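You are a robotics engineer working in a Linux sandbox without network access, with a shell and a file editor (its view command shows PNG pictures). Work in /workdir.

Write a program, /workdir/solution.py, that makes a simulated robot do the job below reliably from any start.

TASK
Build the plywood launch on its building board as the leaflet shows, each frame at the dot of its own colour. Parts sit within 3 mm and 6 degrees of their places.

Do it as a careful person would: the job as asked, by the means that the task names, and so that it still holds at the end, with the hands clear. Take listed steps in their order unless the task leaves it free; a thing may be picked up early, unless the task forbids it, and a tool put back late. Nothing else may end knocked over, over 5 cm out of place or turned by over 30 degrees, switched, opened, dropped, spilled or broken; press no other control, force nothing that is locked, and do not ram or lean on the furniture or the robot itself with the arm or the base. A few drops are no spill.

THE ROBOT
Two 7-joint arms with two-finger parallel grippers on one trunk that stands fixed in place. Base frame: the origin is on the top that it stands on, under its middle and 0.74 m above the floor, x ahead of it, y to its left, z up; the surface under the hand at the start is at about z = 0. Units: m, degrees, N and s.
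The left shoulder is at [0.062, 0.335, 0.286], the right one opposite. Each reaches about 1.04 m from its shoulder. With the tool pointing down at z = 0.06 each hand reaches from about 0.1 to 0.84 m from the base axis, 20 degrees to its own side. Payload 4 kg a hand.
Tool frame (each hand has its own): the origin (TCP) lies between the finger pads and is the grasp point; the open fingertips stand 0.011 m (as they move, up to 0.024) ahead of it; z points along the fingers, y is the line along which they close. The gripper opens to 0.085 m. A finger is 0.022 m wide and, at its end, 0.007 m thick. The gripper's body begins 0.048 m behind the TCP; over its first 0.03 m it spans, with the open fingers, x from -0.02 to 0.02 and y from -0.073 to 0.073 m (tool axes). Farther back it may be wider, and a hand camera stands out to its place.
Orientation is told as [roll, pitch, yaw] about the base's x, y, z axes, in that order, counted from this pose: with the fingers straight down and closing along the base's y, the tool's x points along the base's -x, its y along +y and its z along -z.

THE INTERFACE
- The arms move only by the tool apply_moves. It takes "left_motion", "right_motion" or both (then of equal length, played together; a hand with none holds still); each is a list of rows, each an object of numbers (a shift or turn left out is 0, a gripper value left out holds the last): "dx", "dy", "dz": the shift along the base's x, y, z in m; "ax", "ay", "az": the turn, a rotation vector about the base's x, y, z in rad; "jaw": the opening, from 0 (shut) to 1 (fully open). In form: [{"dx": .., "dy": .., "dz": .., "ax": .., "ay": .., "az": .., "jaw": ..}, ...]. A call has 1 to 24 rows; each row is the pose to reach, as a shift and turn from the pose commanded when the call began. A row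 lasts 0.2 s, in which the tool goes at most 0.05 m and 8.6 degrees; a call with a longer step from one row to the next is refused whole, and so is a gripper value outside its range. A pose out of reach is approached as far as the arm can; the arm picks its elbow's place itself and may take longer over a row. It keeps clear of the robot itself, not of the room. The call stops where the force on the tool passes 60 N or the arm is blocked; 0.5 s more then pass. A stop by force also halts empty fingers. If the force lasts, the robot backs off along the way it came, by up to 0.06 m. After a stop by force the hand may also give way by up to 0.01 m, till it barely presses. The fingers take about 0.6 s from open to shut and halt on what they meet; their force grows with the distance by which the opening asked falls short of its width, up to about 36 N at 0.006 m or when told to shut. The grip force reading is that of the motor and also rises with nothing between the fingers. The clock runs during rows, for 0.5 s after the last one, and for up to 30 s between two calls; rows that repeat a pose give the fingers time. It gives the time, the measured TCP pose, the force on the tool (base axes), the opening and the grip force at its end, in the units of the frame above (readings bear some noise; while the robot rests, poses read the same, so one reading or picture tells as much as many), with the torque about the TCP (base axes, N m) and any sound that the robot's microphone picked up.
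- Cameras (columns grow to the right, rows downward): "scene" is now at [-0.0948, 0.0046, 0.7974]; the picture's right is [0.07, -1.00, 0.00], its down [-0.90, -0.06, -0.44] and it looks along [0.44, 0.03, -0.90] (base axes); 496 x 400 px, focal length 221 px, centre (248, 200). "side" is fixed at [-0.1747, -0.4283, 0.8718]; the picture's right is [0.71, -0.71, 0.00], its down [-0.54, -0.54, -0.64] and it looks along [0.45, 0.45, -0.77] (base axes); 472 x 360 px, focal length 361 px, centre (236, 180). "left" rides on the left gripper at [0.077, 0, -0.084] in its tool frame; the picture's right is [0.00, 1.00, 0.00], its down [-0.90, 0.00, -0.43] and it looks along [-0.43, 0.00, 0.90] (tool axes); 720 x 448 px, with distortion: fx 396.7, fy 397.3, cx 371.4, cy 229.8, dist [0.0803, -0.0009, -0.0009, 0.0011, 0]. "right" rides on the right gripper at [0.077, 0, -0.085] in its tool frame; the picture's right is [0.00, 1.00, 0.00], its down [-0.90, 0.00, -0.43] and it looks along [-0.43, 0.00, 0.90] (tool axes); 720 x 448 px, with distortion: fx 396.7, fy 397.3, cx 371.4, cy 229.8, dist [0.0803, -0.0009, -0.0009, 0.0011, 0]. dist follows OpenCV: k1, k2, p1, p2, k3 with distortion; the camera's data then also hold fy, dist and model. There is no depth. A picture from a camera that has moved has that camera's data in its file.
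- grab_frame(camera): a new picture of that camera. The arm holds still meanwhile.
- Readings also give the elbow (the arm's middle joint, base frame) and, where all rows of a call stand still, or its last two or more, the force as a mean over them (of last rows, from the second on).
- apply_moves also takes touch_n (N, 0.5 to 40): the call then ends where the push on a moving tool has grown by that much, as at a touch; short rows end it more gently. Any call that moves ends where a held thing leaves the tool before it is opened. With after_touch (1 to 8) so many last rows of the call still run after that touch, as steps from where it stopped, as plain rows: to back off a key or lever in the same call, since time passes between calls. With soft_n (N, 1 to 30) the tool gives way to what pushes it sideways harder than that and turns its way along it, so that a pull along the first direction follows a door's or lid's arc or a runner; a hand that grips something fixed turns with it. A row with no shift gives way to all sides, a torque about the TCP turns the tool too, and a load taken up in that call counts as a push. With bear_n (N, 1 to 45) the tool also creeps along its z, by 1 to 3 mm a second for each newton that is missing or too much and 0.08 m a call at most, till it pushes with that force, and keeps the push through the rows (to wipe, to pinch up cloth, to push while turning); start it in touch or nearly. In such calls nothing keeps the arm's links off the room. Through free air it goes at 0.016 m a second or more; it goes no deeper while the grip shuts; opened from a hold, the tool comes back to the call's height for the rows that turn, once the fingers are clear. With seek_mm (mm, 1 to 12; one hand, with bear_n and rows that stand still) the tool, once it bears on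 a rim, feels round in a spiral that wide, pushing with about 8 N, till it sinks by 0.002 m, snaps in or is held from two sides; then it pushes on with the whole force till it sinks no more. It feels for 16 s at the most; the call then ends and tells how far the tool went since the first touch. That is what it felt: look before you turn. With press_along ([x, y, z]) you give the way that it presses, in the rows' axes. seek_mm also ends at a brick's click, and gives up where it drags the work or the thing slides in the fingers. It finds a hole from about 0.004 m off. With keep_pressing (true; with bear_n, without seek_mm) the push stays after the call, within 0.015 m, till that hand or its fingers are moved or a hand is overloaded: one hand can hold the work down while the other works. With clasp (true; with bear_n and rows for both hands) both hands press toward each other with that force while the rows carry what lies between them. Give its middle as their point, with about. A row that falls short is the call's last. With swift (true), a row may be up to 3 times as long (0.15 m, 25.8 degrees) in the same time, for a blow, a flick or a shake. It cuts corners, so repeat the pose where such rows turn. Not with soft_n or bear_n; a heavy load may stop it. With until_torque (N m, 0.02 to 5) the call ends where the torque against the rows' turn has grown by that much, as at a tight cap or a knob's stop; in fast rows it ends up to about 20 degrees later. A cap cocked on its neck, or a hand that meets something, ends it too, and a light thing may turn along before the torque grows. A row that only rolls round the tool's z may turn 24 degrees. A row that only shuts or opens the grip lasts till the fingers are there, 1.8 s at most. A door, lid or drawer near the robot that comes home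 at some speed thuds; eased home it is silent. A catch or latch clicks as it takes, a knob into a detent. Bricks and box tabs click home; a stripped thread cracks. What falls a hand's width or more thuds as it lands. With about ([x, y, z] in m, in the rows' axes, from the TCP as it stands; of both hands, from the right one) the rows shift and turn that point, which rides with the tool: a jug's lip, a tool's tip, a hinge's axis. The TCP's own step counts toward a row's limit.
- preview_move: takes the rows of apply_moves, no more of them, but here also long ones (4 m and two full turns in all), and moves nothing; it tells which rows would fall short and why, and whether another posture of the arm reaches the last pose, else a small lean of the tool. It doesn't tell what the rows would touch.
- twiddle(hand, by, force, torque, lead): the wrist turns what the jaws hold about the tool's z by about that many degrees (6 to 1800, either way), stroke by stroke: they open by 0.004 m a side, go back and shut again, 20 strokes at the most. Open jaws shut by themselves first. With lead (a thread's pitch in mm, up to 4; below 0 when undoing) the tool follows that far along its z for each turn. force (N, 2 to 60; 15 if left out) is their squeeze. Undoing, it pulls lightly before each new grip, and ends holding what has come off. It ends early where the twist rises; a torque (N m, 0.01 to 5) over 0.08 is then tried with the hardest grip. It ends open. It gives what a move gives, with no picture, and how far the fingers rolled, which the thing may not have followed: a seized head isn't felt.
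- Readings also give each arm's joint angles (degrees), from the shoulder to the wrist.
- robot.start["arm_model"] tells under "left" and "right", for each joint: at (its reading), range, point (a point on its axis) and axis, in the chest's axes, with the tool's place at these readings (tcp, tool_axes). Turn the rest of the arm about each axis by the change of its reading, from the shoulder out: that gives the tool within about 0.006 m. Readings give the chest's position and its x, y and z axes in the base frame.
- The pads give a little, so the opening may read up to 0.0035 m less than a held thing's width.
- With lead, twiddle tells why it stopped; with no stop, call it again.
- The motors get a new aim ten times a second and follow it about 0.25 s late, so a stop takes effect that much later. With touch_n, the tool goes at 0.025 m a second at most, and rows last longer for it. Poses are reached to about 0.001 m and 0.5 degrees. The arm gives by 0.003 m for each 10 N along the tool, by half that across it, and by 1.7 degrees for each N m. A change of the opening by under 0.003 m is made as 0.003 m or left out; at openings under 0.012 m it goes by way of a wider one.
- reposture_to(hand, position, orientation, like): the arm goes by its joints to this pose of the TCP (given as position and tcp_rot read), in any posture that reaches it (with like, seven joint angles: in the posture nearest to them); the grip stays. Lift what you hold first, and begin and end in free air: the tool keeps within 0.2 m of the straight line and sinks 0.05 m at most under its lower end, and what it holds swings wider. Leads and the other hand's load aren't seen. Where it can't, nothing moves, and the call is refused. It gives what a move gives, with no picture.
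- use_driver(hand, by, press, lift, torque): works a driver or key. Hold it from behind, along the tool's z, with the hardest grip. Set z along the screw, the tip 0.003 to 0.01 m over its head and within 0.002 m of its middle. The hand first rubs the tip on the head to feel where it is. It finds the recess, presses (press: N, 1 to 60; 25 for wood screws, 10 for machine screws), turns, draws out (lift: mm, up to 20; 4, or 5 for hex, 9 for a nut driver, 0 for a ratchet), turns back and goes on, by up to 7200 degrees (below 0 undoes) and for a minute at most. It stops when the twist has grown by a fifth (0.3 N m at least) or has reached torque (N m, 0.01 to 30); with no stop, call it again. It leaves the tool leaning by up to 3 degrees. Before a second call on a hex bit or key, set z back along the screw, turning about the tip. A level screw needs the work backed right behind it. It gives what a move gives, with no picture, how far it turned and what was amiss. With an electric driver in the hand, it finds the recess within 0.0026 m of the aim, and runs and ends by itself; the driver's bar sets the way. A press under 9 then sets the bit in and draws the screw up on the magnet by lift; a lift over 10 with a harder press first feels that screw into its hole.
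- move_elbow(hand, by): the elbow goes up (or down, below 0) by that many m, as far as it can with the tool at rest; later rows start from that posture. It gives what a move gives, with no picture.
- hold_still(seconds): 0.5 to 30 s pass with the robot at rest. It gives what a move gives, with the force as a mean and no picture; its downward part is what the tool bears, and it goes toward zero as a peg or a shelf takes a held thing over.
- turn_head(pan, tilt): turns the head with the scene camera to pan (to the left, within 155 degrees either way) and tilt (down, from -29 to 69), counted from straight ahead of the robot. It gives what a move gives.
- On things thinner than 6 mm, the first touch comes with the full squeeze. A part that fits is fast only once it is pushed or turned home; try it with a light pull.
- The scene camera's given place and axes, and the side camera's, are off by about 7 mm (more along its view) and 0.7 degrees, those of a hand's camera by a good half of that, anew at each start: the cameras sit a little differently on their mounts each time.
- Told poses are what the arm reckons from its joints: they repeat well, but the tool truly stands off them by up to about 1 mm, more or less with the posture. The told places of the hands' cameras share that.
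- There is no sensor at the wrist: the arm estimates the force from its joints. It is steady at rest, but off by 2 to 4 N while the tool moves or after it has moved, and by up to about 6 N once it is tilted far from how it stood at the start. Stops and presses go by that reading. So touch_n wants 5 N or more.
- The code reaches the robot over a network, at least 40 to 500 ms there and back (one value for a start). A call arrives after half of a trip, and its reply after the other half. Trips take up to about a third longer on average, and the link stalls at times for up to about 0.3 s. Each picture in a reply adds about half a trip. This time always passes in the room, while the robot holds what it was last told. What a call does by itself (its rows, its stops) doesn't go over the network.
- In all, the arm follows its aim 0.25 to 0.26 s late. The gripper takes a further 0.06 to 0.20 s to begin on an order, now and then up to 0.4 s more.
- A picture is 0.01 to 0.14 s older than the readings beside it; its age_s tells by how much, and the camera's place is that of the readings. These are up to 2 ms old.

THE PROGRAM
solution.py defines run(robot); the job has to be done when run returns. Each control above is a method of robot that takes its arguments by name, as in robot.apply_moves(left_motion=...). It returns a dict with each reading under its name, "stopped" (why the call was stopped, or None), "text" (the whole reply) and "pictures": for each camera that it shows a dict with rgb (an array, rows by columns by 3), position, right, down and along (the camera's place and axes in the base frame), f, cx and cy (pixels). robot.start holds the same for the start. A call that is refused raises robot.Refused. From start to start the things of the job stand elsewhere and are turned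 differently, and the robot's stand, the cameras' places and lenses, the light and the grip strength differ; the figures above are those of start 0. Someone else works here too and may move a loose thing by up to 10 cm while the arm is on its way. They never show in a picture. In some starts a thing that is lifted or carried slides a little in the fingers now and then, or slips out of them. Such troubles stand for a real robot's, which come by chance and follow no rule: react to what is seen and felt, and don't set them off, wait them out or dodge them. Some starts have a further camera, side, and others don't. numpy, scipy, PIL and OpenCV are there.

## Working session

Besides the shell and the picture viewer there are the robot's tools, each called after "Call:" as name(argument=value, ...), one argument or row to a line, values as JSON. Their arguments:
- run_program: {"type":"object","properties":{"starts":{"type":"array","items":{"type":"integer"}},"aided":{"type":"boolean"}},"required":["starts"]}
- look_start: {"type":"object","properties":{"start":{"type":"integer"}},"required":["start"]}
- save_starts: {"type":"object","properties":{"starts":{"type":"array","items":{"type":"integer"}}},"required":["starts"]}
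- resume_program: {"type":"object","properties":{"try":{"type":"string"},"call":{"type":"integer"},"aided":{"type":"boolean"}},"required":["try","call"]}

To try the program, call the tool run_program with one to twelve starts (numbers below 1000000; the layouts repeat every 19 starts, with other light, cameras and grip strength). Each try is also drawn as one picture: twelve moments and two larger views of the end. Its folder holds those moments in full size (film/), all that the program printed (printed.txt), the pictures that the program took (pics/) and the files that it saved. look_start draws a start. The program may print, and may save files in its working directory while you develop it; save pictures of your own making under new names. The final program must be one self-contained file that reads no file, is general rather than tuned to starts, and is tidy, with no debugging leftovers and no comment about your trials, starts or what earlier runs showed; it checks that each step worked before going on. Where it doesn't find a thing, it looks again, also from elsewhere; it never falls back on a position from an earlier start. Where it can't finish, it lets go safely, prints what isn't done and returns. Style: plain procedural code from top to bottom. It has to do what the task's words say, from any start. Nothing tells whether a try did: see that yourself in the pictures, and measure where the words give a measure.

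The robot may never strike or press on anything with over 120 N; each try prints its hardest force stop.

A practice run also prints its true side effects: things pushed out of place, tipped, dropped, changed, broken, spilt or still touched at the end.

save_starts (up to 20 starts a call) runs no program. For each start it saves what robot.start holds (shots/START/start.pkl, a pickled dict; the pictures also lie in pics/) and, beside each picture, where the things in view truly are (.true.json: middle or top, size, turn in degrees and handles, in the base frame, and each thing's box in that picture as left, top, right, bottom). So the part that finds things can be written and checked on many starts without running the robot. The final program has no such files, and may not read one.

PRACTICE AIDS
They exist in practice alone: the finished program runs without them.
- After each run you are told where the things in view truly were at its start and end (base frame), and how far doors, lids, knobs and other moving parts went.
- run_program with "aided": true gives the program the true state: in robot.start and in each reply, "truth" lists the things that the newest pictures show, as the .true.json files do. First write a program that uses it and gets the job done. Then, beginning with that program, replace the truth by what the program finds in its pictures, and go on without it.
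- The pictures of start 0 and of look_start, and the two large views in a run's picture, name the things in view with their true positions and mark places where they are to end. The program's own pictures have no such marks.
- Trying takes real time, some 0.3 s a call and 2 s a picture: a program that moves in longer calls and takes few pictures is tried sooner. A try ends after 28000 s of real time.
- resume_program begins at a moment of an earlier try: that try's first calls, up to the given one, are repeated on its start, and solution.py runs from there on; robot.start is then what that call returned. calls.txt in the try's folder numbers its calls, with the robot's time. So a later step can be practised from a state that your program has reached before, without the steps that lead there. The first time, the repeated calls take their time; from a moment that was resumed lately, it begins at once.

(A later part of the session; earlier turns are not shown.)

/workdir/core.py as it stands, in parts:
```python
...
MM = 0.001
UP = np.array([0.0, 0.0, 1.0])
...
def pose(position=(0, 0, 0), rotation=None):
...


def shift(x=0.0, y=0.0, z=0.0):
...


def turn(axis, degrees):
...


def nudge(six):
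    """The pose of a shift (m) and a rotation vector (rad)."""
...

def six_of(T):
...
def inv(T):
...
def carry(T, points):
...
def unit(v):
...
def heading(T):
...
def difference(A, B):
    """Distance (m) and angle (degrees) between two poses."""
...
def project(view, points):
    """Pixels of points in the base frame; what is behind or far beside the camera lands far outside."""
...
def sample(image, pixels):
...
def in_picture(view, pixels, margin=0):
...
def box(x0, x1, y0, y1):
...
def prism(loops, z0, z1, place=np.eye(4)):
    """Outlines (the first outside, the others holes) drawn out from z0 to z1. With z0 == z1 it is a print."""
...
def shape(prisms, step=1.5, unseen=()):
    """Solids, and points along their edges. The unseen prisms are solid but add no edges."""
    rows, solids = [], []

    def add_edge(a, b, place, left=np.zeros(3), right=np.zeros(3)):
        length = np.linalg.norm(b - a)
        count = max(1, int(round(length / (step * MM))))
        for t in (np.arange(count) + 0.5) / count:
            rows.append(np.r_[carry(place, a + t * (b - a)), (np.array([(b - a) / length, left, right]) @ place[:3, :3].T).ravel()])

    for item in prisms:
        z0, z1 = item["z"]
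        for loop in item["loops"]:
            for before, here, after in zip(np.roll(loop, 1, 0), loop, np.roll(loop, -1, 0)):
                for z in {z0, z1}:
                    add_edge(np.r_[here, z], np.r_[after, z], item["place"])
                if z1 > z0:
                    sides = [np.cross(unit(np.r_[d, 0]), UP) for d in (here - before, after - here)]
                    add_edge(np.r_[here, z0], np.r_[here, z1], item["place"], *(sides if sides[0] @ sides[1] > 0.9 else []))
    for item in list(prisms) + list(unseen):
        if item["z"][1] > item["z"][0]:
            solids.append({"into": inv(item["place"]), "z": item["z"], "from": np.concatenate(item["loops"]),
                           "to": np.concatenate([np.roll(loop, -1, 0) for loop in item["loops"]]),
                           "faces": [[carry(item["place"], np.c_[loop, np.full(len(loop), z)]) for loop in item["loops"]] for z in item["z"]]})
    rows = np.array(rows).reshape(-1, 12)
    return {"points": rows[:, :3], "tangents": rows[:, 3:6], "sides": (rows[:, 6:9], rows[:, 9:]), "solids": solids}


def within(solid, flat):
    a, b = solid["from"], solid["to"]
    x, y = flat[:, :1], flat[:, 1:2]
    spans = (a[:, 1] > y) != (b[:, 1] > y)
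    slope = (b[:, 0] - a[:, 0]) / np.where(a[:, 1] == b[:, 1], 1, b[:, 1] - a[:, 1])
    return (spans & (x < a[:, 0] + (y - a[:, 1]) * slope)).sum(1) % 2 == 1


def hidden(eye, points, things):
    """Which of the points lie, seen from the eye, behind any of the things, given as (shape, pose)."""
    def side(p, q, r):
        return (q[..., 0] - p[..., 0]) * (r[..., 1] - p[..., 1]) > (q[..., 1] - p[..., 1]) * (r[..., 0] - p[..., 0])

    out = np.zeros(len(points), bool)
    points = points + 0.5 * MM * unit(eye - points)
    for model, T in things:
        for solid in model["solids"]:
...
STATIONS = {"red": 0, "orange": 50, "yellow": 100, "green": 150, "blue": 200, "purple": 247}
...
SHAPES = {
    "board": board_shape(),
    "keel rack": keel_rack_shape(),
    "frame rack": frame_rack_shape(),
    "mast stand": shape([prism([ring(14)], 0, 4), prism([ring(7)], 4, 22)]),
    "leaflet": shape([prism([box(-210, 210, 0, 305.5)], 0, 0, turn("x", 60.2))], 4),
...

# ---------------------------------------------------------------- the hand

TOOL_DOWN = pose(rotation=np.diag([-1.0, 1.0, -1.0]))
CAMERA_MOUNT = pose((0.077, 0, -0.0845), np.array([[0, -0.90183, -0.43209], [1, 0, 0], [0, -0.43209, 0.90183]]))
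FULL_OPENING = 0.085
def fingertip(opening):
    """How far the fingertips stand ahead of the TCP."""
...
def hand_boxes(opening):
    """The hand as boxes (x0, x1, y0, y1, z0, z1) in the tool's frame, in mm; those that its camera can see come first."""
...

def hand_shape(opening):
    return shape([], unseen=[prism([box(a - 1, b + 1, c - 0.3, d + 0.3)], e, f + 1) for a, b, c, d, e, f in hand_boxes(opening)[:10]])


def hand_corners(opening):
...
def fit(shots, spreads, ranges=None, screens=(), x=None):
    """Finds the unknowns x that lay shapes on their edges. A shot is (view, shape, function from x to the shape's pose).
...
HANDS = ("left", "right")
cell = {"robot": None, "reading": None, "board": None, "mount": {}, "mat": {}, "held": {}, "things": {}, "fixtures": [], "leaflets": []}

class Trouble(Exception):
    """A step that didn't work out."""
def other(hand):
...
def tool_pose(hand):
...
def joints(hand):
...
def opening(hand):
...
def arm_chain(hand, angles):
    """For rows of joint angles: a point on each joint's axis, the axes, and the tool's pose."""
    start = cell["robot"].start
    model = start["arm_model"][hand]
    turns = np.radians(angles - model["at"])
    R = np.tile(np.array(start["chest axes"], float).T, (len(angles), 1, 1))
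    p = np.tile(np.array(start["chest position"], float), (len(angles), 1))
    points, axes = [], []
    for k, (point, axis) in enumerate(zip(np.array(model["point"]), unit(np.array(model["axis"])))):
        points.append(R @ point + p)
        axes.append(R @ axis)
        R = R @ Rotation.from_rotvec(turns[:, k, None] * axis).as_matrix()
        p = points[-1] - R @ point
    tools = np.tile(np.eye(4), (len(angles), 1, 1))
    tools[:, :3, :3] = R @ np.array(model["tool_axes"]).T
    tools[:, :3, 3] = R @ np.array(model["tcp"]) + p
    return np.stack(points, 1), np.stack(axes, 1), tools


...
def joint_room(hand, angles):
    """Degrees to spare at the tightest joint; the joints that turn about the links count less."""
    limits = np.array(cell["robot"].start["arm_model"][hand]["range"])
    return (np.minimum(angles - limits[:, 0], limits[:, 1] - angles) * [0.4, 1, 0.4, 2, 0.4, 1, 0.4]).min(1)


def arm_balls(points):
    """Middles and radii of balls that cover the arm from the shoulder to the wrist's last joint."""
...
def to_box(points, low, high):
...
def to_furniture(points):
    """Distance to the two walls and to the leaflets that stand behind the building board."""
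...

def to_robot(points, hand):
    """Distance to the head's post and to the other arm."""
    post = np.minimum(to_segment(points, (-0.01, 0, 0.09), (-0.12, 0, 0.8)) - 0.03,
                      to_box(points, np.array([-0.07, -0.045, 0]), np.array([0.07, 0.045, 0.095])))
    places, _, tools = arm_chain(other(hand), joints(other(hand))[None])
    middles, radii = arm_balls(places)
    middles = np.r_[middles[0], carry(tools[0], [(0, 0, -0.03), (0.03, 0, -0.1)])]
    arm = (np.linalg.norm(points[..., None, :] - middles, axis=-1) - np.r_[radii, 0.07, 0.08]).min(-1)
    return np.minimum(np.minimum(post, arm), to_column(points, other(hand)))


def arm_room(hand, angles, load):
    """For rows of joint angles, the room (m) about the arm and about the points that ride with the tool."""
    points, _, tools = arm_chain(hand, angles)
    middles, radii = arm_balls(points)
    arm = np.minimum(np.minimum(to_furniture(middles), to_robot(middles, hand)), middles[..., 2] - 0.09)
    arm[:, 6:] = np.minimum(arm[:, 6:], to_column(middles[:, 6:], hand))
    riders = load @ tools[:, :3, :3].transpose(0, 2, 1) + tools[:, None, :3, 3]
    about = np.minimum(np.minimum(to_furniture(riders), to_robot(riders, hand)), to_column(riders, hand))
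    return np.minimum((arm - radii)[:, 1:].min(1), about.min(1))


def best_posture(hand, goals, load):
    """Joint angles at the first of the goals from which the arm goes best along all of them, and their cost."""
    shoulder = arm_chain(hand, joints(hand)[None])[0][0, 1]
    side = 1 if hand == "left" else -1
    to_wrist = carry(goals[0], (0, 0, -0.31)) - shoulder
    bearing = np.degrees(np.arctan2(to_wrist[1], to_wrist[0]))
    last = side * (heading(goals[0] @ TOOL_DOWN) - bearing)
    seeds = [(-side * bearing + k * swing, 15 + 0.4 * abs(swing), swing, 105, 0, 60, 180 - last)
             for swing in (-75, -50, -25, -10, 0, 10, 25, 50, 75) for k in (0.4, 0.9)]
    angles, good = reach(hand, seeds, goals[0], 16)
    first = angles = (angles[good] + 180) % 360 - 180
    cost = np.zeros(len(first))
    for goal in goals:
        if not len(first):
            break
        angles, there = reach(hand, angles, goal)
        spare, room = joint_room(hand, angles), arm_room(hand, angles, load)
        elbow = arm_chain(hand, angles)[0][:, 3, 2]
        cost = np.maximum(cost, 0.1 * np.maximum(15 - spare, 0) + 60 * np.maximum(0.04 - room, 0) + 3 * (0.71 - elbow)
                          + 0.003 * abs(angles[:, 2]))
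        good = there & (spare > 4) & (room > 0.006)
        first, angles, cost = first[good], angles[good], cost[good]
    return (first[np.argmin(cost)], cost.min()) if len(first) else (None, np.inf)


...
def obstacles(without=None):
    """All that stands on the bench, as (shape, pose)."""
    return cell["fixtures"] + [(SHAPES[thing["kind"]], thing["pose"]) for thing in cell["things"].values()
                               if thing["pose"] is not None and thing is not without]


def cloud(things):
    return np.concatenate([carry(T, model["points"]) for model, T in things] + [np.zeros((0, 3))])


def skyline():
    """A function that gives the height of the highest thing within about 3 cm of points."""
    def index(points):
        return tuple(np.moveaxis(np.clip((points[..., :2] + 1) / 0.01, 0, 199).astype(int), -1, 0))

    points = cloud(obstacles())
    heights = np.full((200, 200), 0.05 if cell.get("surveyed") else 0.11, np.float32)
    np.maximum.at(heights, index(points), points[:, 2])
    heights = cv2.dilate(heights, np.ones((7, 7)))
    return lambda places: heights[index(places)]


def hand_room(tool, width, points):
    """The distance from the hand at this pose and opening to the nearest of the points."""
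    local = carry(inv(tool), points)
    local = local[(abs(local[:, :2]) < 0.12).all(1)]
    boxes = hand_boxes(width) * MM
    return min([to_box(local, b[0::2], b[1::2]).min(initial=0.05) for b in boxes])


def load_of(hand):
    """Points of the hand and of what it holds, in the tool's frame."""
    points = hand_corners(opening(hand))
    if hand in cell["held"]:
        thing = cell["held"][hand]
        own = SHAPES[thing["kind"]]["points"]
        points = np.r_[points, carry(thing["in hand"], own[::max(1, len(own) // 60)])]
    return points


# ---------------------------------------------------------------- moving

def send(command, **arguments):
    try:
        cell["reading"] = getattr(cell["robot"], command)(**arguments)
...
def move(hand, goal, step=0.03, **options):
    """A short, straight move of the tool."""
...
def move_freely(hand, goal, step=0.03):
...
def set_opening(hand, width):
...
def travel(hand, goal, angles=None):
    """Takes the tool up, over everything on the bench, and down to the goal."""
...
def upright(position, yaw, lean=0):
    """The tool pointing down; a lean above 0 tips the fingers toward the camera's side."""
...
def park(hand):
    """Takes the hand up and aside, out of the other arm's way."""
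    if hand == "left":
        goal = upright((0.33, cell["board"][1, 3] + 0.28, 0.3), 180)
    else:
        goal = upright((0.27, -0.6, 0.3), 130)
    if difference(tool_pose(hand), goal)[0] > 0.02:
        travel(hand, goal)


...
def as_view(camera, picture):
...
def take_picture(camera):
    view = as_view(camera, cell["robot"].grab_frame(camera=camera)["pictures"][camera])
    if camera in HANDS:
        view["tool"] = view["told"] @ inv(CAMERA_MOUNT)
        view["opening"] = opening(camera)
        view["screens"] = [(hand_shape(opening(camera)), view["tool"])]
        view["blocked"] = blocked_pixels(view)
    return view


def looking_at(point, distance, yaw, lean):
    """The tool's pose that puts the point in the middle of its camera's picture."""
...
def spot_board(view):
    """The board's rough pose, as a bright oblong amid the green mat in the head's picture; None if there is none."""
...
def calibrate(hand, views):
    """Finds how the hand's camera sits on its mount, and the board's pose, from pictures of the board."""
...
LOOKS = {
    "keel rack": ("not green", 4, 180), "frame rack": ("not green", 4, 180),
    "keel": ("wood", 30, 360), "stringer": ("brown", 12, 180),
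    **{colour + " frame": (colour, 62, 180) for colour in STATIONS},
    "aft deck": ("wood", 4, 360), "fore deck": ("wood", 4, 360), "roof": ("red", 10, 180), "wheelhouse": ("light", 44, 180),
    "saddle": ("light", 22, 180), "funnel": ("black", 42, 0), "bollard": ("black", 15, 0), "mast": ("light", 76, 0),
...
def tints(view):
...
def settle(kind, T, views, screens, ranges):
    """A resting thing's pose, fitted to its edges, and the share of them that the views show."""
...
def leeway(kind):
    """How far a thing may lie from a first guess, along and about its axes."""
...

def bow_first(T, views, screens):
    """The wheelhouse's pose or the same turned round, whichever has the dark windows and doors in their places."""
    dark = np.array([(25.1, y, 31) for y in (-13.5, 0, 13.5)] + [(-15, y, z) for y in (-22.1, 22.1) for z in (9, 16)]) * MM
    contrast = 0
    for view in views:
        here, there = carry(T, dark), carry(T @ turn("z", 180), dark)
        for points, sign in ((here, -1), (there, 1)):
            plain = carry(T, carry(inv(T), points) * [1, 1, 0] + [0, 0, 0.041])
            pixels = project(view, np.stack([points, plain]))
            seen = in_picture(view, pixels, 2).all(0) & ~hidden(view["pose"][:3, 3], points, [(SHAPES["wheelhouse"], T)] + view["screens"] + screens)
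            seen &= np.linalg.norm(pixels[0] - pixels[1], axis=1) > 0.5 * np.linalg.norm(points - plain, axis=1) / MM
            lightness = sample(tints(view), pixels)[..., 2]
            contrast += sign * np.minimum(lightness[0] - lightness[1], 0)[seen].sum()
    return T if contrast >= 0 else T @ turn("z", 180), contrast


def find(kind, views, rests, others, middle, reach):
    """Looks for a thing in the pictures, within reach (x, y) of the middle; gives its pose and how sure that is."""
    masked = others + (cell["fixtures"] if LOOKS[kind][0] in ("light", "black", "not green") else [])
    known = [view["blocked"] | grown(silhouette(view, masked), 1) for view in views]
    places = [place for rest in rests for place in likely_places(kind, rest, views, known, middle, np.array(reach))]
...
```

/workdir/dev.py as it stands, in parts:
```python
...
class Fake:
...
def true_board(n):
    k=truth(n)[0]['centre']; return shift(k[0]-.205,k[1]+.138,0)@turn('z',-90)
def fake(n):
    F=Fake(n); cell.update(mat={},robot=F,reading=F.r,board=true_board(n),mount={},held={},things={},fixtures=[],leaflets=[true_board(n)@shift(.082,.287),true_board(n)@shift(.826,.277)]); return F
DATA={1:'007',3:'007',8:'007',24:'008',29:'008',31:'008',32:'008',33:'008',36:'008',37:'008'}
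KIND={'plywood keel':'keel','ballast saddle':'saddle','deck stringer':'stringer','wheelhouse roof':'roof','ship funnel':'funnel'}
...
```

```bash
cd /workdir && python3 - <<'EOF'
s=open('p2_shapes.py').read()
s=s.replace('''    rows = np.array(rows).reshape(-1, 12)
    return {"points": rows[:, :3], "tangents": rows[:, 3:6], "sides": (rows[:, 6:9], rows[:, 9:]), "solids": solids}
''','''    rows = np.array(rows).reshape(-1, 12)
    skin = [rows[:, :3]]
    for solid in solids:
        grid = np.stack(np.meshgrid(*map(np.arange, solid["from"].min(0), solid["from"].max(0), [0.006] * 2)), -1).reshape(-1, 2)
        grid = grid[within(solid, grid)]
        skin += [carry(inv(solid["into"]), np.c_[grid, np.full(len(grid), z)]) for z in solid["z"]]
    return {"points": rows[:, :3], "tangents": rows[:, 3:6], "sides": (rows[:, 6:9], rows[:, 9:]), "solids": solids,
            "skin": np.concatenate(skin)}


def merged(things):
    """One shape of several, given as (shape, pose)."""
    def directions(pick):
        return np.concatenate([pick(model) @ T[:3, :3].T for model, T in things])

    return {"points": np.concatenate([carry(T, model["points"]) for model, T in things]),
            "tangents": directions(lambda model: model["tangents"]),
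            "sides": (directions(lambda model: model["sides"][0]), directions(lambda model: model["sides"][1])),
            "solids": [{**solid, "into": solid["into"] @ inv(T)} for model, T in things for solid in model["solids"]]}
''')
open('p2_shapes.py','w').write(s)

s=open('p2b_parts.py').read()
s=s.replace('''def hand_shape(opening):
    return shape([], unseen=[prism([box(a - 1, b + 1, c - 0.3, d + 0.3)], e, f + 1) for a, b, c, d, e, f in hand_boxes(opening)[:10]])
''','''def hand_shape(opening, boxes=10):
    return shape([], unseen=[prism([box(a - 1, b + 1, c - 0.3, d + 0.3)], e, f + 1) for a, b, c, d, e, f in hand_boxes(opening)[:boxes]])
''')
s=s.replace('''

# ---------------------------------------------------------------- the hand
''','''
# The parts in the leaflet's order, with their places (mm).
BUILD = ([("keel", 138, 0, 12)] + [(colour + " frame", x, 0, 12) for colour, x in STATIONS.items()]
         + [("saddle", 75, 0, 32), ("saddle", 125, 0, 32), ("stringer", 100, -22, 59), ("stringer", 100, 22, 59),
            ("aft deck", 54.5, 0, 74), ("fore deck", 209.5, 0, 74), ("funnel", 65, 0, 91), ("wheelhouse", 191, 0, 78),
            ("roof", 191, 0, 116), ("bollard", 15, -24, 78), ("bollard", 15, 24, 78), ("mast", 191, 0, 126)])

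# For each part: the turn after which it is the same (0: any), how far (mm) above its place it is clear of the boat and
# how far above it it begins to fit in, and the part that it sits on, where that one has some play.
FITS = {
    "keel": (360, 15, 15, None), **{colour + " frame": (180, 36, 36, None) for colour in STATIONS},
    "saddle": (180, 49, 16, None), "stringer": (180, 15, 15, None), "aft deck": (360, 7, 7, None), "fore deck": (360, 7, 7, None),
    "funnel": (0, 15, 15, "aft deck"), "wheelhouse": (360, 14, 14, "fore deck"), "roof": (180, 6, 6, "wheelhouse"),
    "bollard": (0, 12, 12, "aft deck"), "mast": (0, 14, 14, "roof"),
}

# Where a part is gripped: the place of the fingertips (mm), the closing line's turn from y (None: any),
# the part's width there (mm), and a cost for the less handy grips.
GRIPS = {
    "keel": [(-13, 0, 22, 0, 4, 0), (37, 0, 22, 0, 4, 1), (-63, 0, 22, 0, 4, 2)],
    **{colour + " frame": [(0, 0, 46, 90, 4, 0), (0, 10, 46, 90, 4, 1), (0, -10, 46, 90, 4, 1)] for colour in STATIONS},
    "saddle": [(0, 0, 8, 0, 23.8, 0), (0, 0, 15, 0, 23.8, 1), (0, 0, 15, 90, 39.8, 1)],
    "stringer": [(x, 0, 7, 0, 4, abs(x) / 40) for x in (25, -25, 0, 50, -50, 75, -75)],
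    "aft deck": [(10.5, 0, 6.5, 0, 31.8, 0), (10.5, 0, 6.5, 90, 45.8, 0.5)],
    "fore deck": [(-18.5, 0, 6.5, 0, 36.2, 0), (-18.5, 0, 6.5, 90, 42, 0.5)],
    "wheelhouse": [(0, 0, 22, 0, 44, 0), (0, 0, 22, 90, 50, 0.3)],
    "roof": [(0, 0, 12, None, 15.6, 0.3), (0, 0, 3, 0, 51, 0), (0, 0, 3, 90, 57, 0.2)],
    "funnel": [(0, 0, 20, None, 24, 0)],
    "bollard": [(0, 0, 4, None, 14, 0), (0, 0, 9, None, 14, 1.5)],
    "mast": [(0, 0, 30, None, 6, 0)],
}


# ---------------------------------------------------------------- the hand
''')
open('p2b_parts.py','w').write(s)

s=open('p4_arm.py').read()
s=s.replace('''cell = {"robot": None, "reading": None, "board": None, "mount": {}, "mat": {}, "held": {}, "things": {}, "fixtures": [], "leaflets": []}''',
'''cell = {}''')
s=s.replace('''    start = cell["robot"].start
    model = start["arm_model"][hand]''','''    start = cell["start"]
    model = start["arm_model"][hand]''')
s=s.replace('cell["robot"].start["arm_model"][hand]["range"]','cell["start"]["arm_model"][hand]["range"]')
s=s.replace('''def to_robot(points, hand):
    """Distance to the head's post and to the other arm."""''','''def to_robot(points, hand, alone=False):
    """Distance to the head's post and to the other arm, as it stands or, if alone, as it will stand when parked."""''')
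s=s.replace('''    places, _, tools = arm_chain(other(hand), joints(other(hand))[None])
    middles, radii = arm_balls(places)
    middles = np.r_[middles[0], carry(tools[0], [(0, 0, -0.03), (0.03, 0, -0.1)])]
    arm = (np.linalg.norm(points[..., None, :] - middles, axis=-1) - np.r_[radii, 0.07, 0.08]).min(-1)
''','''    places, _, tools = arm_chain(other(hand), (cell["parked"][other(hand)] if alone else joints(other(hand)))[None])
    middles, radii = arm_balls(places)
    hand_balls = np.array([(0, 0, 0, 35), (0, 0, -45, 70), (0, 0, -120, 58), (65, 0, -110, 52), (55, 0, -155, 60)]) * MM
    middles = np.r_[middles[0], carry(tools[0], hand_balls[:, :3])]
    arm = (np.linalg.norm(points[..., None, :] - middles, axis=-1) - np.r_[radii, hand_balls[:, 3]]).min(-1)
''')
s=s.replace('def arm_room(hand, angles, load):','def arm_room(hand, angles, load, alone=False):')
s=s.replace('to_robot(middles, hand))','to_robot(middles, hand, alone))').replace('to_robot(riders, hand))','to_robot(riders, hand, alone))')
s=s.replace('def best_posture(hand, goals, load):','def best_posture(hand, goals, load, alone=False):').replace('arm_room(hand, angles, load)\n        elbow','arm_room(hand, angles, load, alone)\n        elbow')
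s=s.replace('for thing in cell["things"].values()','for thing in cell["things"]')
s=s.replace('carry(T, model["points"]) for model, T in things] + [np.zeros((0, 3))]','carry(T, model["skin"]) for model, T in things] + [np.zeros((0, 3))]')
s=s.replace('0.05 if cell.get("surveyed") else 0.11','0.05 if cell["fixtures"] else 0.11')
a=s.index('def hand_room('); b=s.index('# ---------------------------------------------------------------- moving')
s=s[:a]+'''def hand_room(tool, width, points):
    """The distance from the hand at this pose and opening to the bench or the nearest of the points."""
    local = carry(inv(tool), points)
    local = local[(abs(local[:, :2]) < 0.12).all(1) & (local[:, 2] < 0.06)]
    return min([to_box(local, b[0::2], b[1::2]).min(initial=0.03) for b in hand_boxes(width) * MM]
               + [carry(tool, hand_corners(width))[:, 2].min() + 0.002])


def load_with(width, kind=None, in_hand=None):
    """Points of a hand and of the part that it holds, in the tool's frame."""
    if kind is None:
        return hand_corners(width)
    own = SHAPES[kind]["points"]
    return np.r_[hand_corners(width), carry(in_hand, own[::max(1, len(own) // 60)])]


def load_of(hand):
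    thing = cell["held"].get(hand, {})
    return load_with(opening(hand), thing.get("kind"), thing.get("in hand"))


'''+s[b:]
s=s.replace('''        travel(hand, goal)
''','''        travel(hand, goal)
''')
s=s.rstrip()+'''
    cell["parked"][hand] = joints(hand)
'''
open('p4_arm.py','w').write(s)

s=open('p6_find.py').read()
a=s.index('def bow_first('); b=s.index('def find(')
s=s[:a]+'''def bow_first(T, views, screens):
    """How clearly the views show the wheelhouse's dark windows and doors as at this pose (below 0: as turned round)."""
    dark = np.array([(25.1, y, 31) for y in (-13.5, 0, 13.5)] + [(-15, y, z) for y in (-22.1, 22.1) for z in (9, 16)]) * MM
    contrast = 0
    for view in views:
        for way, sign in ((T, -1), (T @ turn("z", 180), 1)):
            points, wall = carry(way, dark), carry(way, dark * [1, 1, 0] + [0, 0, 0.041])
            pixels = project(view, np.stack([points, wall]))
            seen = in_picture(view, pixels, 2).all(0) & (np.linalg.norm(pixels[0] - pixels[1], axis=1) > 500 * np.linalg.norm(points - wall, axis=1))
            for places in (points, wall):
                seen &= ~hidden(view["pose"][:3, 3], places, [(SHAPES["wheelhouse"], T)] + view["screens"] + screens)
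            lightness = sample(tints(view), pixels)[..., 2]
            contrast += sign * np.minimum(lightness[0] - lightness[1], 0)[seen].sum()
    return contrast


'''+s[b:]
open('p6_find.py','w').write(s)
EOF
cat > p7_survey.py <<'EOF'


# ---------------------------------------------------------------- looking over the bench

# Points of the bench in the boat's frame (mm), with the camera's distance, the hand's yaw and its lean.
# The first three of each hand show the board.
TOUR = {
    "left": [(110, 0, 0.28, 110, 5), (90, 150, 0.40, 180, 20), (110, -20, 0.36, -100, 10),
             (-220, -40, 0.42, 180, 10), (-230, 230, 0.42, 180, 25)],
    "right": [(150, 0, 0.28, -110, 5), (160, -50, 0.40, 190, 10), (190, 90, 0.38, 100, 15),
              (440, -20, 0.42, 180, 10), (430, 270, 0.42, 180, 25)],
}
BENCH = ((0.08, 0.08, 0), (0.42, 0.52))


def find_board():
    """The rough poses of the board and the leaflets, from the head's camera."""
    view = as_view("scene", cell["start"]["pictures"]["scene"])
    board = spot_board(view)
    for pan, tilt in ((0, 64), (25, 60), (-25, 60), (0, 50), (50, 60), (-50, 60)):
        if board is None:
            send("turn_head", pan=pan, tilt=tilt)
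            view = take_picture("scene")
            board = spot_board(view)
    if board is None:
        raise Trouble("the building board wasn't found")
    cell["board"] = board
    cell["leaflets"] = [fit_leaflet(board @ shift(0.05, 0.265), [view], [0.1, 0.06, 0.15]), board @ shift(0.826, 0.277)]


def fit_leaflet(T, views, ranges):
    def place(x):
        return T @ nudge(np.r_[x[:2], 0, 0, 0, x[2]])

    return place(fit([(view, SHAPES["leaflet"], place) for view in views], [0.06, 0.05, 0.1], ranges)[0])


def tour(hand, turned=0):
    """The hand's pictures of its half of the bench, each with the readings that go with it."""
    park(other(hand))
    set_opening(hand, FULL_OPENING)
    views = []
    for x, y, distance, yaw, lean in TOUR[hand]:
        for change in (turned, turned + 20, turned - 20):
            goal = looking_at(carry(cell["board"], (x * MM, y * MM, 0)), distance, yaw + change, lean)
            angles = best_posture(hand, [goal], load_of(hand))[0]
            if angles is not None:
                travel(hand, goal, angles)
                views.append(take_picture(hand))
                break
    return views


def rests_of(kind):
    return [shift(z=0.004 if kind in ("keel", "stringer", "mast") or kind.endswith("frame") else 0)]


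def known_things(without=None):
    return [(SHAPES[thing["kind"]], thing["pose"]) for thing in cell["things"] if thing["pose"] is not None and thing is not without]


def survey():
    """Measures the cameras' mounts, the board, the racks and where the parts lie."""
    find_board()
    rough = cell["board"]
    views = {hand: tour(hand) for hand in HANDS}
    park("right")
    boards = [calibrate(hand, [views[hand][k] for k in (2, 0, 1)]) for hand in HANDS]
    board = cell["board"] = boards[0] @ nudge(six_of(inv(boards[0]) @ boards[1]) / 2)
    views = views["left"] + views["right"]
    for view in views:
        view["pose"] = view["told"] @ cell["mount"][view["camera"]]
    cell["leaflets"] = [fit_leaflet(board @ inv(rough) @ T, views, [0.03, 0.025, 0.06]) for T in cell["leaflets"]]
    cell["fixtures"] = [(SHAPES["board"], board), (SHAPES["next kit"], board)]
    racks = {}
    for kind, middle in (("keel rack", (0.135, 0.16, 0)), ("frame rack", (-0.15, 0.06, 0))):
        T, sure = find(kind, views, [np.eye(4)], [], carry(board, middle), (0.22, 0.25))
        if sure > 0.2:
            cell["fixtures"].append((SHAPES[kind], T))
            racks[kind.split()[0]] = T[:3, 3]
    for thing in sorted(cell["things"], key=lambda thing: list(LOOKS).index(thing["kind"])):
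        rack = racks.get(thing["kind"].split()[-1])
        if rack is None or not spot(thing, views, rack, (0.18, 0.18)):
            spot(thing, views, carry(board, BENCH[0]), BENCH[1])
        if thing["kind"] == "mast" and thing["pose"] is not None:
            cell["fixtures"].append((SHAPES["mast stand"], pose(thing["pose"][:3, 3] * [1, 1, 0])))


def spot(thing, views, middle, reach):
    """Looks for a part in pictures and notes its pose; tells whether it is there."""
    T, sure = find(thing["kind"], views, rests_of(thing["kind"]), known_things(thing), middle, reach)
    note("spot", thing["kind"], round(sure, 2), None if T is None else brief(inv(cell["board"]) @ T))  # DEV
    if sure < 0.17:
        return False
    thing["pose"] = T
    if thing["kind"] == "wheelhouse":
        thing["bow"] = 0
        note_bow(thing, views)
    return True


def note_bow(thing, views):
    """Adds what the views show of the way that the wheelhouse faces."""
    thing["bow"] += bow_first(thing["pose"], views, obstacles(thing))
    if thing["bow"] < 0:
        thing["pose"], thing["bow"] = thing["pose"] @ turn("z", 180), -thing["bow"]


def views_of(point, distance, leans, count):
    """Pictures of a point from several sides, by the hand that is best placed for it."""
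    options = []
    for hand in HANDS:
        for yaw in range(0, 360, 30):
            for rank, lean in enumerate(leans):
                goal = looking_at(point, distance, yaw, lean)
                angles, cost = best_posture(hand, [goal], load_with(FULL_OPENING), alone=True)
                if angles is not None and hand_room(goal, FULL_OPENING, cloud(obstacles())) > 0.025:
                    options.append((cost + rank, hand, yaw, goal))
                    break
    views, yaws = [], []
    for _, hand, yaw, goal in sorted(options, key=lambda option: option[0]):
        if len(views) < count and all(abs((yaw - seen + 180) % 360 - 180) > 80 for seen in yaws):
            park(other(hand))
            travel(hand, goal)
            set_opening(hand, FULL_OPENING)
            views.append(take_picture(hand))
            yaws.append(yaw)
    return views


def look_for(thing):
    """Finds a part anew: first about where it was last seen, then all over the bench, from two sets of places."""
    last, thing["pose"] = thing.get("last"), None
    if last is not None:
        radius = np.linalg.norm(SHAPES[thing["kind"]]["points"], axis=1).max()
        if spot(thing, views_of(last * [1, 1, 0], 0.33 + radius / 2, (10, 25, -5), 3), last, (0.13 + radius,) * 2):
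            return
    for turned in (0, 35):
        if spot(thing, tour("left", turned) + tour("right", -turned), carry(cell["board"], BENCH[0]), BENCH[1]):
            return
    raise Trouble(f"the {thing['kind']} wasn't found")
EOF
cat > p8_pick.py <<'EOF'


# ---------------------------------------------------------------- choosing a grip

def grips_of(kind):
    """(cost, the tool's pose in the part's frame, width) of each way to grip a part that stands upright."""
    grips = []
    for x, y, z, yaw, width, cost in GRIPS[kind]:
        for turned in range(0, 360, 30) if yaw is None else (yaw, yaw + 180):
            for lean in (0, 15, -15, 30, -30, 45, -45):
                sine = np.sin(np.radians(lean))
                tip = shift(x * MM, y * MM, z * MM + 0.011 * abs(sine)) @ turn("z", turned) @ shift(-0.008 * sine)
                tool = tip @ turn("y", lean) @ TOOL_DOWN @ shift(z=-fingertip(width * MM))
                if hand_room(shift(z=1) @ tool, width * MM, SHAPES[kind]["skin"] + UP) > -0.4 * MM:
                    grips.append((cost + abs(lean) / 15, tool, width * MM))
    return sorted(grips, key=lambda grip: grip[0])


def jaw_room(tool, width, points):
    """The opening at which the fingers best pass a part of this width, and what its lack of room costs."""
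    best = (np.inf, None)
    for gap in (0.008, 0.0055, 0.004):
        wide = min(width + 2 * gap, FULL_OPENING)
        room = min(hand_room(tool, w, points) for w in (wide, width))
        if room > 0.0012:
            best = min(best, (500 * max(0.005 - room, 0) + 150 * (0.008 - gap), wide))
    return best[::-1]


def seat_of(thing):
    """Where a part is to go, as the part under it stands."""
    for host in cell["things"]:
        if host["kind"] == FITS[thing["kind"]][3] and host["home"]:
            return host["pose"] @ inv(host["seat"]) @ thing["seat"]
    return cell["board"] @ thing["seat"]


def plan_seat(hand, thing, in_hand, width, alone):
    """The best way to put a part that is held so in its place: (cost, the part's pose, the opening to let go, posture)."""
    period, clear = FITS[thing["kind"]][:2]
    seat, points, best = seat_of(thing), cloud(obstacles(thing)), (np.inf, None, None, None)
    for yaw in range(0, 360, period or 30):
        tool = seat @ turn("z", yaw) @ inv(in_hand)
        wide, cost = jaw_room(tool, width, points)
        if cost < best[0]:
            angles, strain = best_posture(hand, [shift(z=clear * MM + 0.012) @ tool, tool], load_with(wide, thing["kind"], in_hand), alone)
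            if cost + strain < best[0]:
                best = (cost + strain, seat @ turn("z", yaw), wide, angles)
    return best


def plan_grip(thing, to_seat):
    """The best (hand, grip, width, opening) to take a part; if to_seat, one with which it can also be fitted, where there is one."""
    points, best = cloud(obstacles(thing)), (np.inf, None)
    for cost, grip, width in grips_of(thing["kind"]):
        if cost + 0.3 > best[0]:
            break
        tool = thing["pose"] @ grip
        wide, tight = jaw_room(tool, width, points)
        for hand in HANDS:
            total = cost + tight + thing["failed"].count((hand, round(heading(tool) / 30))) * 3
            if total < best[0]:
                total += best_posture(hand, [tool @ shift(z=-0.08), tool, shift(z=0.06) @ tool], load_with(wide), alone=True)[1]
            if to_seat and total < best[0]:
                total += min(plan_seat(hand, thing, inv(grip), width, alone=True)[0], 12)
            if total < best[0]:
                best = (total, (hand, grip, width, wide))
    if best[1] is None:
        raise Trouble(f"no hand can get at the {thing['kind']}")
    note("grip", thing["kind"], best[1][0], "cost %.1f" % best[0], brief(best[1][1] @ TOOL_DOWN), best[1][2:])  # DEV
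    return best[1]


# ---------------------------------------------------------------- taking a part

def look_closely(hand, thing, views, ranges):
    """Adds a picture and fits the part's pose anew; it is Trouble if the part isn't where it was."""
    kind, screens = thing["kind"], obstacles(thing)
    views.append(take_picture(hand))
    T, share = settle(kind, thing["pose"], views[-1:], screens, ranges)
    note("close", kind, round(share, 2), brief(inv(thing["pose"]) @ T), true_error(kind, T))  # DEV
    keep(views[-1], [(SHAPES[kind], T)], "close " + kind)  # DEV
    if share < 0.4:
        thing["last"], thing["pose"] = thing["pose"][:3, 3], None
        raise Trouble(f"the {kind} isn't where it was")
    thing["pose"] = settle(kind, T, views, screens, ranges / 3)[0] if len(views) > 1 else T


def holds(hand):
    """Whether the fingers stand as far apart as the part that they took is wide."""
    width = cell["held"][hand]["width"]
    return width - min(0.004, 0.7 * width) < opening(hand) < width + 0.003


def check_held(hand):
    if not holds(hand):
        thing = cell["held"].pop(hand)
        thing["last"], thing["pose"] = tool_pose(hand)[:3, 3], None
        raise Trouble(f"the {thing['kind']} isn't in the fingers")


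def pick(thing, to_seat=True):
    """Takes a part and lifts it clear; gives the hand that holds it."""
    kind = thing["kind"]
    hand, grip, width, wide = plan_grip(thing, to_seat)
    park(other(hand))
    tool = thing["pose"] @ grip
    thing["failed"].append((hand, round(heading(tool) / 30)))
    set_opening(hand, wide)
    travel(hand, tool @ shift(z=-0.08), best_posture(hand, [tool @ shift(z=-0.08), tool, shift(z=0.06) @ tool], load_with(wide))[0])
    views = []
    look_closely(hand, thing, views, leeway(kind) * [0.7, 1, 0.5, 1, 0.5, 1])
    depth = fingertip(width) - carry(inv(grip), SHAPES[kind]["points"])[:, 2].min()
    move_freely(hand, thing["pose"] @ grip @ shift(z=-min(depth + 0.012, 0.05)))
    look_closely(hand, thing, views, leeway(kind) * 0.4)
    tool = thing["pose"] @ grip
    move_freely(hand, tool @ shift(z=-min(depth + 0.004, 0.045)))
    move(hand, tool, 0.005, touch_n=8)
    note("down", cell["reading"]["stopped"], brief(inv(tool) @ tool_pose(hand)), cell["reading"][hand + "_wrist_force"])  # DEV
    if difference(tool_pose(hand), tool)[0] > 0.0025:
        move(hand, tool @ shift(z=-0.08))
        raise Trouble(f"the fingers met something on the way to the {kind}")
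    set_opening(hand, 0)
    note("shut", cell["reading"][hand + "_opening"], cell["reading"][hand + "_gripper_force"], cell["reading"][hand + "_wrist_force"])  # DEV
    thing.update({"width": width, "in hand": inv(grip), "pose": None})
    cell["held"][hand] = thing
    if not holds(hand):
        cell["held"].pop(hand)
        thing["last"] = tool[:3, 3]
        set_opening(hand, wide)
        move(hand, tool @ shift(z=-0.08))
        raise Trouble(f"the fingers missed the {kind}")
    move(hand, shift(z=0.024) @ tool, 0.008)
    move_freely(hand, shift(z=0.06) @ tool)
    check_held(hand)
    thing["failed"].pop()
    return hand


# ---------------------------------------------------------------- putting a part aside

def over_board(thing):
    points = carry(inv(cell["board"]) @ thing["pose"], SHAPES[thing["kind"]]["points"])
    return (to_box(points, np.array([-0.03, -0.058, 0]), np.array([0.3, 0.058, 0.2])) < 0).any()


def free_places(kind):
    """Poses at which a part would stand on the bare mat, those with room about them and in good reach first."""
    taken = np.ones((300, 300), np.uint8)
    taken[tuple((carry(inv(cell["board"]), cloud(obstacles()))[:, :2] / 0.005 + 150).astype(int).clip(0, 299).T)] = 0
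    room = cv2.distanceTransform(cv2.erode(taken, np.ones((2, 2))), cv2.DIST_L2, 5) * 0.005
    own, places = SHAPES[kind]["points"][::8], []
    for x in np.arange(-0.36, 0.49, 0.03):
        for y in np.arange(-0.15, 0.34, 0.03):
            for yaw in (0, 90, 180, 270):
                T = shift(x, y) @ turn("z", yaw)
                points = carry(T, own)
                spare = min(room[tuple((points[:, :2] / 0.005 + 150).astype(int).T)].min(), to_furniture(carry(cell["board"], points)).min() - 0.02)
                base = carry(cell["board"] @ T, (0, 0, 0))
                stretch = min(abs(np.hypot(base[0] - 0.06, base[1] - side) - 0.36) for side in (0.335, -0.335))
                if spare > 0.018 and carry(cell["board"], points)[:, 0].min() > 0.1:
                    places.append((60 * max(0.05 - spare, 0) + 5 * stretch, cell["board"] @ T))
    return sorted(places, key=lambda place: place[0])


def put_aside(hand):
    """Stands the held part on a free piece of the mat."""
    thing = cell["held"][hand]
    points, best = cloud(obstacles()), (np.inf,)
    for cost, T in free_places(thing["kind"])[:200]:
        tool = T @ inv(thing["in hand"])
        cost += 2 * np.linalg.norm(tool[:3, 3] - tool_pose(hand)[:3, 3])
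        if cost + 0.3 < best[0]:
            wide, tight = jaw_room(tool, thing["width"], points)
            angles, strain = best_posture(hand, [shift(z=0.05) @ tool, tool], load_of(hand))
            if cost + tight + strain < best[0]:
                best = (cost + tight + strain, T, tool, wide, angles)
    if len(best) == 1:
        raise Trouble(f"there is no free place for the {thing['kind']}")
    _, T, tool, wide, angles = best
    note("aside", thing["kind"], brief(inv(cell["board"]) @ T), best[0])  # DEV
    travel(hand, shift(z=0.05) @ tool, angles)
    check_held(hand)
    move_freely(hand, shift(z=0.008) @ tool)
    move(hand, shift(z=-0.005) @ tool, 0.001, touch_n=5)
    note("set down", cell["reading"]["stopped"], brief(inv(tool) @ tool_pose(hand)), cell["reading"][hand + "_wrist_force"])  # DEV
    let_go(hand, T, wide)


def let_go(hand, T, wide):
    """Opens the fingers on a part that stands at T and takes the hand back."""
    set_opening(hand, wide)
    cell["held"].pop(hand)["pose"] = T
    move(hand, tool_pose(hand) @ shift(z=-0.02), 0.007)
    move_freely(hand, tool_pose(hand) @ shift(z=-0.04))
EOF
cat > p9_place.py <<'EOF'


# ---------------------------------------------------------------- fitting a part

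def built():
    """The board and the parts that are in their places, as (shape, pose)."""
    return [(SHAPES["board"], cell["board"])] + [(SHAPES[thing["kind"]], thing["pose"]) for thing in cell["things"] if thing["home"]]


def held_pose(hand):
    return tool_pose(hand) @ cell["held"][hand]["in hand"]


def watch(hand):
    """Brings the other hand to where its camera sees the held part and its place from the side."""
    model, T, watcher = SHAPES[cell["held"][hand]["kind"]], held_pose(hand), other(hand)
    tool = tool_pose(hand)
    point = carry(T, model["points"].mean(0)) * [1, 1, 0] + UP * T[2, 3]
    screens = obstacles() + [(hand_shape(opening(hand), 15), tool)]
    points = cloud(obstacles() + [(model, T)])
    set_opening(watcher, FULL_OPENING)
    options = []
    for yaw in range(0, 360, 15):
        for distance, lean in ((0.23, -30), (0.27, -25), (0.3, -15)):
            goal = looking_at(point, distance, yaw, lean)
            angles, cost = best_posture(watcher, [goal], load_of(watcher))
            if angles is not None and hand_room(goal, FULL_OPENING, points) > 0.025:
                eye = carry(goal @ CAMERA_MOUNT, (0, 0, 0))
                seen = 1 - hidden(eye, carry(T, model["points"][::3]), screens + [(model, T)]).mean()
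                options.append((cost + 15 * distance + 2 * abs(unit(eye - point) @ tool[:3, 0]) - 4 * seen, goal, angles))
    for _, goal, angles in sorted(options, key=lambda option: option[0])[:6]:
        try:
            note("watch", brief(inv(cell["board"]) @ goal @ TOOL_DOWN), "%.1f" % _)  # DEV
            return travel(watcher, goal, angles)
        except Trouble as trouble:
            print(trouble)
    raise Trouble("the other hand has no place to watch from")


def boat_views(hand, thing, T, ranges):
    """A picture by each hand, with the cameras' poses set right by what they show of the board and the boat."""
    views, boat = [take_picture(camera) for camera in HANDS], merged(built())
    about = pose(T[:3, 3])
    for view in views:
        view["screens"] = view["screens"] + [(hand_shape(opening(other(view["camera"])), 15), tool_pose(other(view["camera"])))]
        x, share, count = fit([(view, boat, lambda x: about @ nudge(x) @ inv(about))], [0.0015] * 3 + [0.004] * 3,
                              [ranges] * 2 + [ranges / 2, 0, 0, 0], [(SHAPES[thing["kind"]], T)])
        view["pose"] = about @ inv(nudge(x)) @ inv(about) @ view["pose"]
        note("  view", view["camera"], np.round(x * 1e3, 1), round(share, 2), count)  # DEV
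    for host in cell["things"]:
        if host["kind"] == FITS[thing["kind"]][3]:
            host["pose"] = refit(host, views, [(SHAPES[thing["kind"]], T)], 0)[0]
    return views


def refit(thing, views, screens, ranges):
    """The pose of a part that stands on the boat, fitted anew, and the share of its edges that the views show."""
    def place(x):
        return thing["pose"] @ nudge(x)

    spreads = [0.001, 0.001, 0.001, 0.01, 0.01, 0.02 if FITS[thing["kind"]][0] else 1e-6]
    x, share, _ = fit([(view, SHAPES[thing["kind"]], place) for view in views], spreads,
                      [ranges] * 3 + [0] * 3 if ranges else None, obstacles(thing) + screens)
    return place(x), share


def measure(hand, leeway):
    """Sets right how the part lies in the hand, from a picture by each hand."""
    thing, tool = cell["held"][hand], tool_pose(hand)
    model = SHAPES[thing["kind"]]
    views = boat_views(hand, thing, held_pose(hand), 0.003)
    pads = tool @ shift(z=fingertip(thing["width"]) - 0.008)

    def place(x):
        return pads @ nudge(x) @ inv(pads) @ tool @ thing["in hand"]

    swing = min(leeway / np.linalg.norm(carry(inv(pads) @ held_pose(hand), model["points"]), axis=1).max(), 0.25)
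    x, share, count = fit([(view, model, place) for view in views], [leeway, 0.0015, leeway, 0.012, swing, 0.012],
                          [leeway, 0.002, leeway, 0, swing, 0], obstacles())
    note("  held", np.round(x * 1e3, 1), round(share, 2), count, true_error(thing["kind"], place(x)))  # DEV
    for view in views:  # DEV
        keep(view, built() + [(model, place(x))], "held " + thing["kind"])  # DEV
    if share > 0.4:
        thing["in hand"] = inv(tool) @ place(x)
    return share > 0.4


def aim(hand, seat):
    """The tool's pose that puts the held part at the seat."""
    thing, T = cell["held"][hand], held_pose(hand)
    if FITS[thing["kind"]][0] == 0:
        seat = seat @ turn("z", heading(inv(seat) @ T))
    return seat @ inv(thing["in hand"])


def insert(hand):
    """Fits the held part in its place, lets go, and checks that it sits there."""
    thing = cell["held"][hand]
    kind, (_, clear, entry, _) = thing["kind"], FITS[thing["kind"]]
    cost, seat, wide, angles = plan_seat(hand, thing, thing["in hand"], thing["width"], alone=False)
    if seat is None:
        put_aside(hand)
        raise Trouble(f"the {kind} needs another grip")
    turned = inv(seat_of(thing)) @ seat
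    travel(hand, shift(z=clear * MM + 0.012) @ seat @ inv(thing["in hand"]), angles)
    check_held(hand)
    watch(hand)
    for attempt in range(4):
        check_held(hand)
        if not measure(hand, 0.005) and not measure(hand, 0.015):
            put_aside(hand)
            raise Trouble(f"the {kind} wasn't seen in the hand")
        for height in (clear + 4, entry + 3, entry + 2, entry + 2):
            move_freely(hand, shift(z=height * MM) @ aim(hand, seat_of(thing) @ turned), 0.01)
            if height < entry + 4:
                measure(hand, 0.002)
                miss = six_of(inv(aim(hand, seat_of(thing) @ turned) @ thing["in hand"]) @ held_pose(hand))
                note(" miss", np.round(miss * 1e3, 1))  # DEV
                if np.linalg.norm(miss[:2]) < 0.0004 and np.linalg.norm(miss[3:]) < 0.012:
                    break
        goal = aim(hand, seat_of(thing) @ turned)
        move(hand, shift(z=-0.003) @ goal, 0.002, touch_n=10)
        note(" in", cell["reading"]["stopped"], brief(inv(goal @ thing["in hand"]) @ held_pose(hand)), cell["reading"][hand + "_wrist_force"])  # DEV
        measure(hand, 0.002)
        gap = (inv(seat_of(thing)) @ held_pose(hand))[2, 3]
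        note(" gap %.1f" % (gap * 1e3))  # DEV
        if gap < 0.0013:
            break
        move_freely(hand, shift(z=clear * MM + 0.006 - gap) @ tool_pose(hand), 0.01)
    else:
        put_aside(hand)
        raise Trouble(f"the {kind} didn't go home")
    let_go(hand, held_pose(hand), wide)
    views = boat_views(hand, thing, thing["pose"], 0.003)
    thing["pose"], share = refit(thing, views, [], 0.002)
    note(" done", kind, brief(inv(cell["board"] @ thing["seat"]) @ thing["pose"]), round(share, 2), true_error(kind, thing["pose"]))  # DEV
    thing["home"] = True
    for view in views:  # DEV
        keep(view, built(), "done " + kind)  # DEV


# ---------------------------------------------------------------- the job

def build(thing):
    """One try at one part."""
    for loose in cell["things"]:
        if not loose["home"] and loose is not thing and loose["pose"] is not None and over_board(loose):
            put_aside(pick(loose, to_seat=False))
    if thing["pose"] is None:
        look_for(thing)
    if thing["kind"] == "wheelhouse" and thing["bow"] < 3:
        note_bow(thing, views_of(thing["pose"][:3, 3] + 0.025 * UP, 0.25, (-15, 0, 15), 2))
    insert(pick(thing))


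def run(robot):
    cell.update(robot=robot, start=robot.start, reading=robot.start, mount={}, mat={}, held={}, parked={}, fixtures=[], leaflets=[],
                things=[{"kind": kind, "seat": shift(x * MM, y * MM, z * MM), "pose": None, "home": False, "failed": []}
                        for kind, x, y, z in BUILD])
    try:
        if not resumed():  # DEV
            survey()  # DEV
        for thing in cell["things"]:
            checkpoint(thing)  # DEV
            for attempt in range(3):
                try:
                    if not thing["home"]:
                        build(thing)
                except Trouble as trouble:
                    print(trouble)
            if not thing["home"]:
                raise Trouble(f"the {thing['kind']} isn't fitted")
        for hand in HANDS:
            park(hand)
    except Trouble as trouble:
        print(trouble)
    finally:  # DEV
        finish()  # DEV
EOF
cat > p0_dev.py <<'EOF'


# ---------------------------------------------------------------- development aids
import pickle as _pickle, time as _time, os as _os, base64 as _b64
np.set_printoptions(suppress=True, linewidth=200)
DEV = {"calls": 0, "kept": [], "truth": None, "until": None, "state": None, "lines": [], "t0": _time.time()}
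_KIND = {'plywood keel': 'keel', 'ballast saddle': 'saddle', 'deck stringer': 'stringer', 'wheelhouse roof': 'roof', 'ship funnel': 'funnel'}


class Counted:
    def __init__(self, robot):
        self.robot, self.Refused = robot, robot.Refused

    def __getattr__(self, name):
        def call(**k):
            DEV["calls"] += 1
            r = getattr(self.robot, name)(**k)
            if r.get("truth"):
                DEV["truth"] = r["truth"]
            return r
        return call


def note(*a):
    DEV["lines"].append("%4d %5.0f " % (DEV["calls"], cell["reading"]["t"]) + " ".join(str(x) for x in a))
    open("notes.txt", "a").write(DEV["lines"][-1] + "\n")


def brief(T):
    return "[%.1f %.1f %.1f | %.1f %.1f %.1f]" % (*T[:3, 3] * 1e3, *Rotation.from_matrix(T[:3, :3]).as_euler("xyz", degrees=True))


def true_error(kind, T):
    t = DEV["truth"]
    if isinstance(t, dict):
        t = t.get("things", [x for v in t.values() if isinstance(v, list) for x in v])
    c = [x for x in t or [] if isinstance(x, dict) and _KIND.get(x["name"], x["name"].replace(" dot", "")) == kind]
    if not c:
        return ""
    x = min(c, key=lambda x: np.linalg.norm(np.array(x["centre"]) - T[:3, 3]))
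    return "true-est [%.1f %.1f %.1f | %.1f]" % (*(np.array([*x["centre"][:2], x["foot_top_z"][0]]) - T[:3, 3]) * 1e3, (x["yaw"] - heading(T) + 90) % 180 - 90)


def keep(view, things, name):
    names = {id(m): k for k, m in SHAPES.items()}
    DEV["kept"].append({"name": name, "call": DEV["calls"], "view": {k: view[k] for k in ("camera", "told", "pose", "K", "dist", "tool", "opening")},
                        "n": view["n"], "things": [(names[id(m)], T) for m, T in things],
                        "hands": {h: (opening(h), tool_pose(h)) for h in HANDS}})


class Enough(Trouble):
    pass


def state():
    names = {id(m): k for k, m in SHAPES.items()}
    s = {k: v for k, v in cell.items() if k not in ("robot", "reading")}
    s["start"] = {k: v for k, v in cell["start"].items() if k not in ("pictures", "truth")}
    s["fixtures"] = [(names[id(m)], T) for m, T in cell["fixtures"]]
    return s


def checkpoint(thing):
    k = [t is thing for t in cell["things"]].index(True)
    if not thing["home"]:
        _pickle.dump((DEV["calls"], state()), open("state_%d.pkl" % k, "wb"))
        note("=== part", k, thing["kind"], "call", DEV["calls"], "real %.0f" % (_time.time() - DEV["t0"]))
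    if DEV["until"] is not None and k >= DEV["until"]:
        raise Enough("enough")


def resumed():
    cell["robot"] = Counted(cell["robot"])
    if DEV["state"] is None:
        return False
    DEV["calls"], s = _pickle.loads(_b64.b64decode(DEV["state"]))
    cell.update(s)
    cell["fixtures"] = [(SHAPES[k], T) for k, T in s["fixtures"]]
    return True


def finish():
    _pickle.dump(DEV["kept"], open("kept.pkl", "wb"))
    _pickle.dump((DEV["calls"], state()), open("state_end.pkl", "wb"))
    print("t", cell["reading"]["t"], "calls", DEV["calls"], "real %.0f" % (_time.time() - DEV["t0"]))
EOF
python3 - <<'EOF'
s=open('/workdir/p5_see.py').read()
s=s.replace('''    if camera in HANDS:
        view["tool"]''','''    view["n"] = DEV["calls"]  # DEV
    if camera in HANDS:
        view["tool"]''')
open('/workdir/p5_see.py','w').write(s)
s=open('/workdir/dev.py').read()
a=s.index('def fake(n):'); b=s.index('DATA=')
s=s[:a]+'''def fake(n):
    F=Fake(n); cell.update(mat={},robot=F,start=F.start,reading=F.r,board=true_board(n),mount={},held={},things=[],fixtures=[],parked={},leaflets=[true_board(n)@shift(.082,.287),true_board(n)@shift(.826,.277)]); return F
'''+s[b:]
open('/workdir/dev.py','w').write(s)
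EOF
cat > build_dev.sh <<'EOF'
cat p1_camera.py p2_shapes.py p2b_parts.py p3_fit.py $(ls p[4-9]*.py 2>/dev/null) p0_dev.py > core.py
EOF
cat > mk.py <<'EOF'
"""mk.py [until=K] [from=RUN:K]  -> solution.py (dev build); prints the call to resume from"""
import sys,os,base64,pickle,glob
os.system('sh build_dev.sh'); s=open('core.py').read()
o=dict(a.split('=') for a in sys.argv[1:])
if 'until' in o: s+='\nDEV["until"]=%s\n'%o['until']
if 'from' in o:
    r,k=o['from'].split(':'); d=glob.glob('runs/%s*'%r)[0]; b=open(f'{d}/state_{k}.pkl','rb').read()
    s+='\nDEV["state"]=%r\n'%base64.b64encode(b).decode(); print(d,'call',pickle.loads(b)[0])
open('solution.py','w').write(s)
EOF
python3 mk.py until=2; cat runs/008_start32/calls.txt | head -12; time python3 -c "import core"
```

```text
1 8.2 s reposture_to
2 16.4 s reposture_to
3 16.4 s grab_frame
4 20.9 s reposture_to
5 20.9 s grab_frame
6 25.2 s reposture_to
7 25.3 s grab_frame
8 33.2 s reposture_to
9 33.3 s grab_frame
10 35.5 s reposture_to
11 35.5 s grab_frame
12 37.7 s reposture_to
real	0m1.012s
user	0m0.933s
sys	0m0.119s
```

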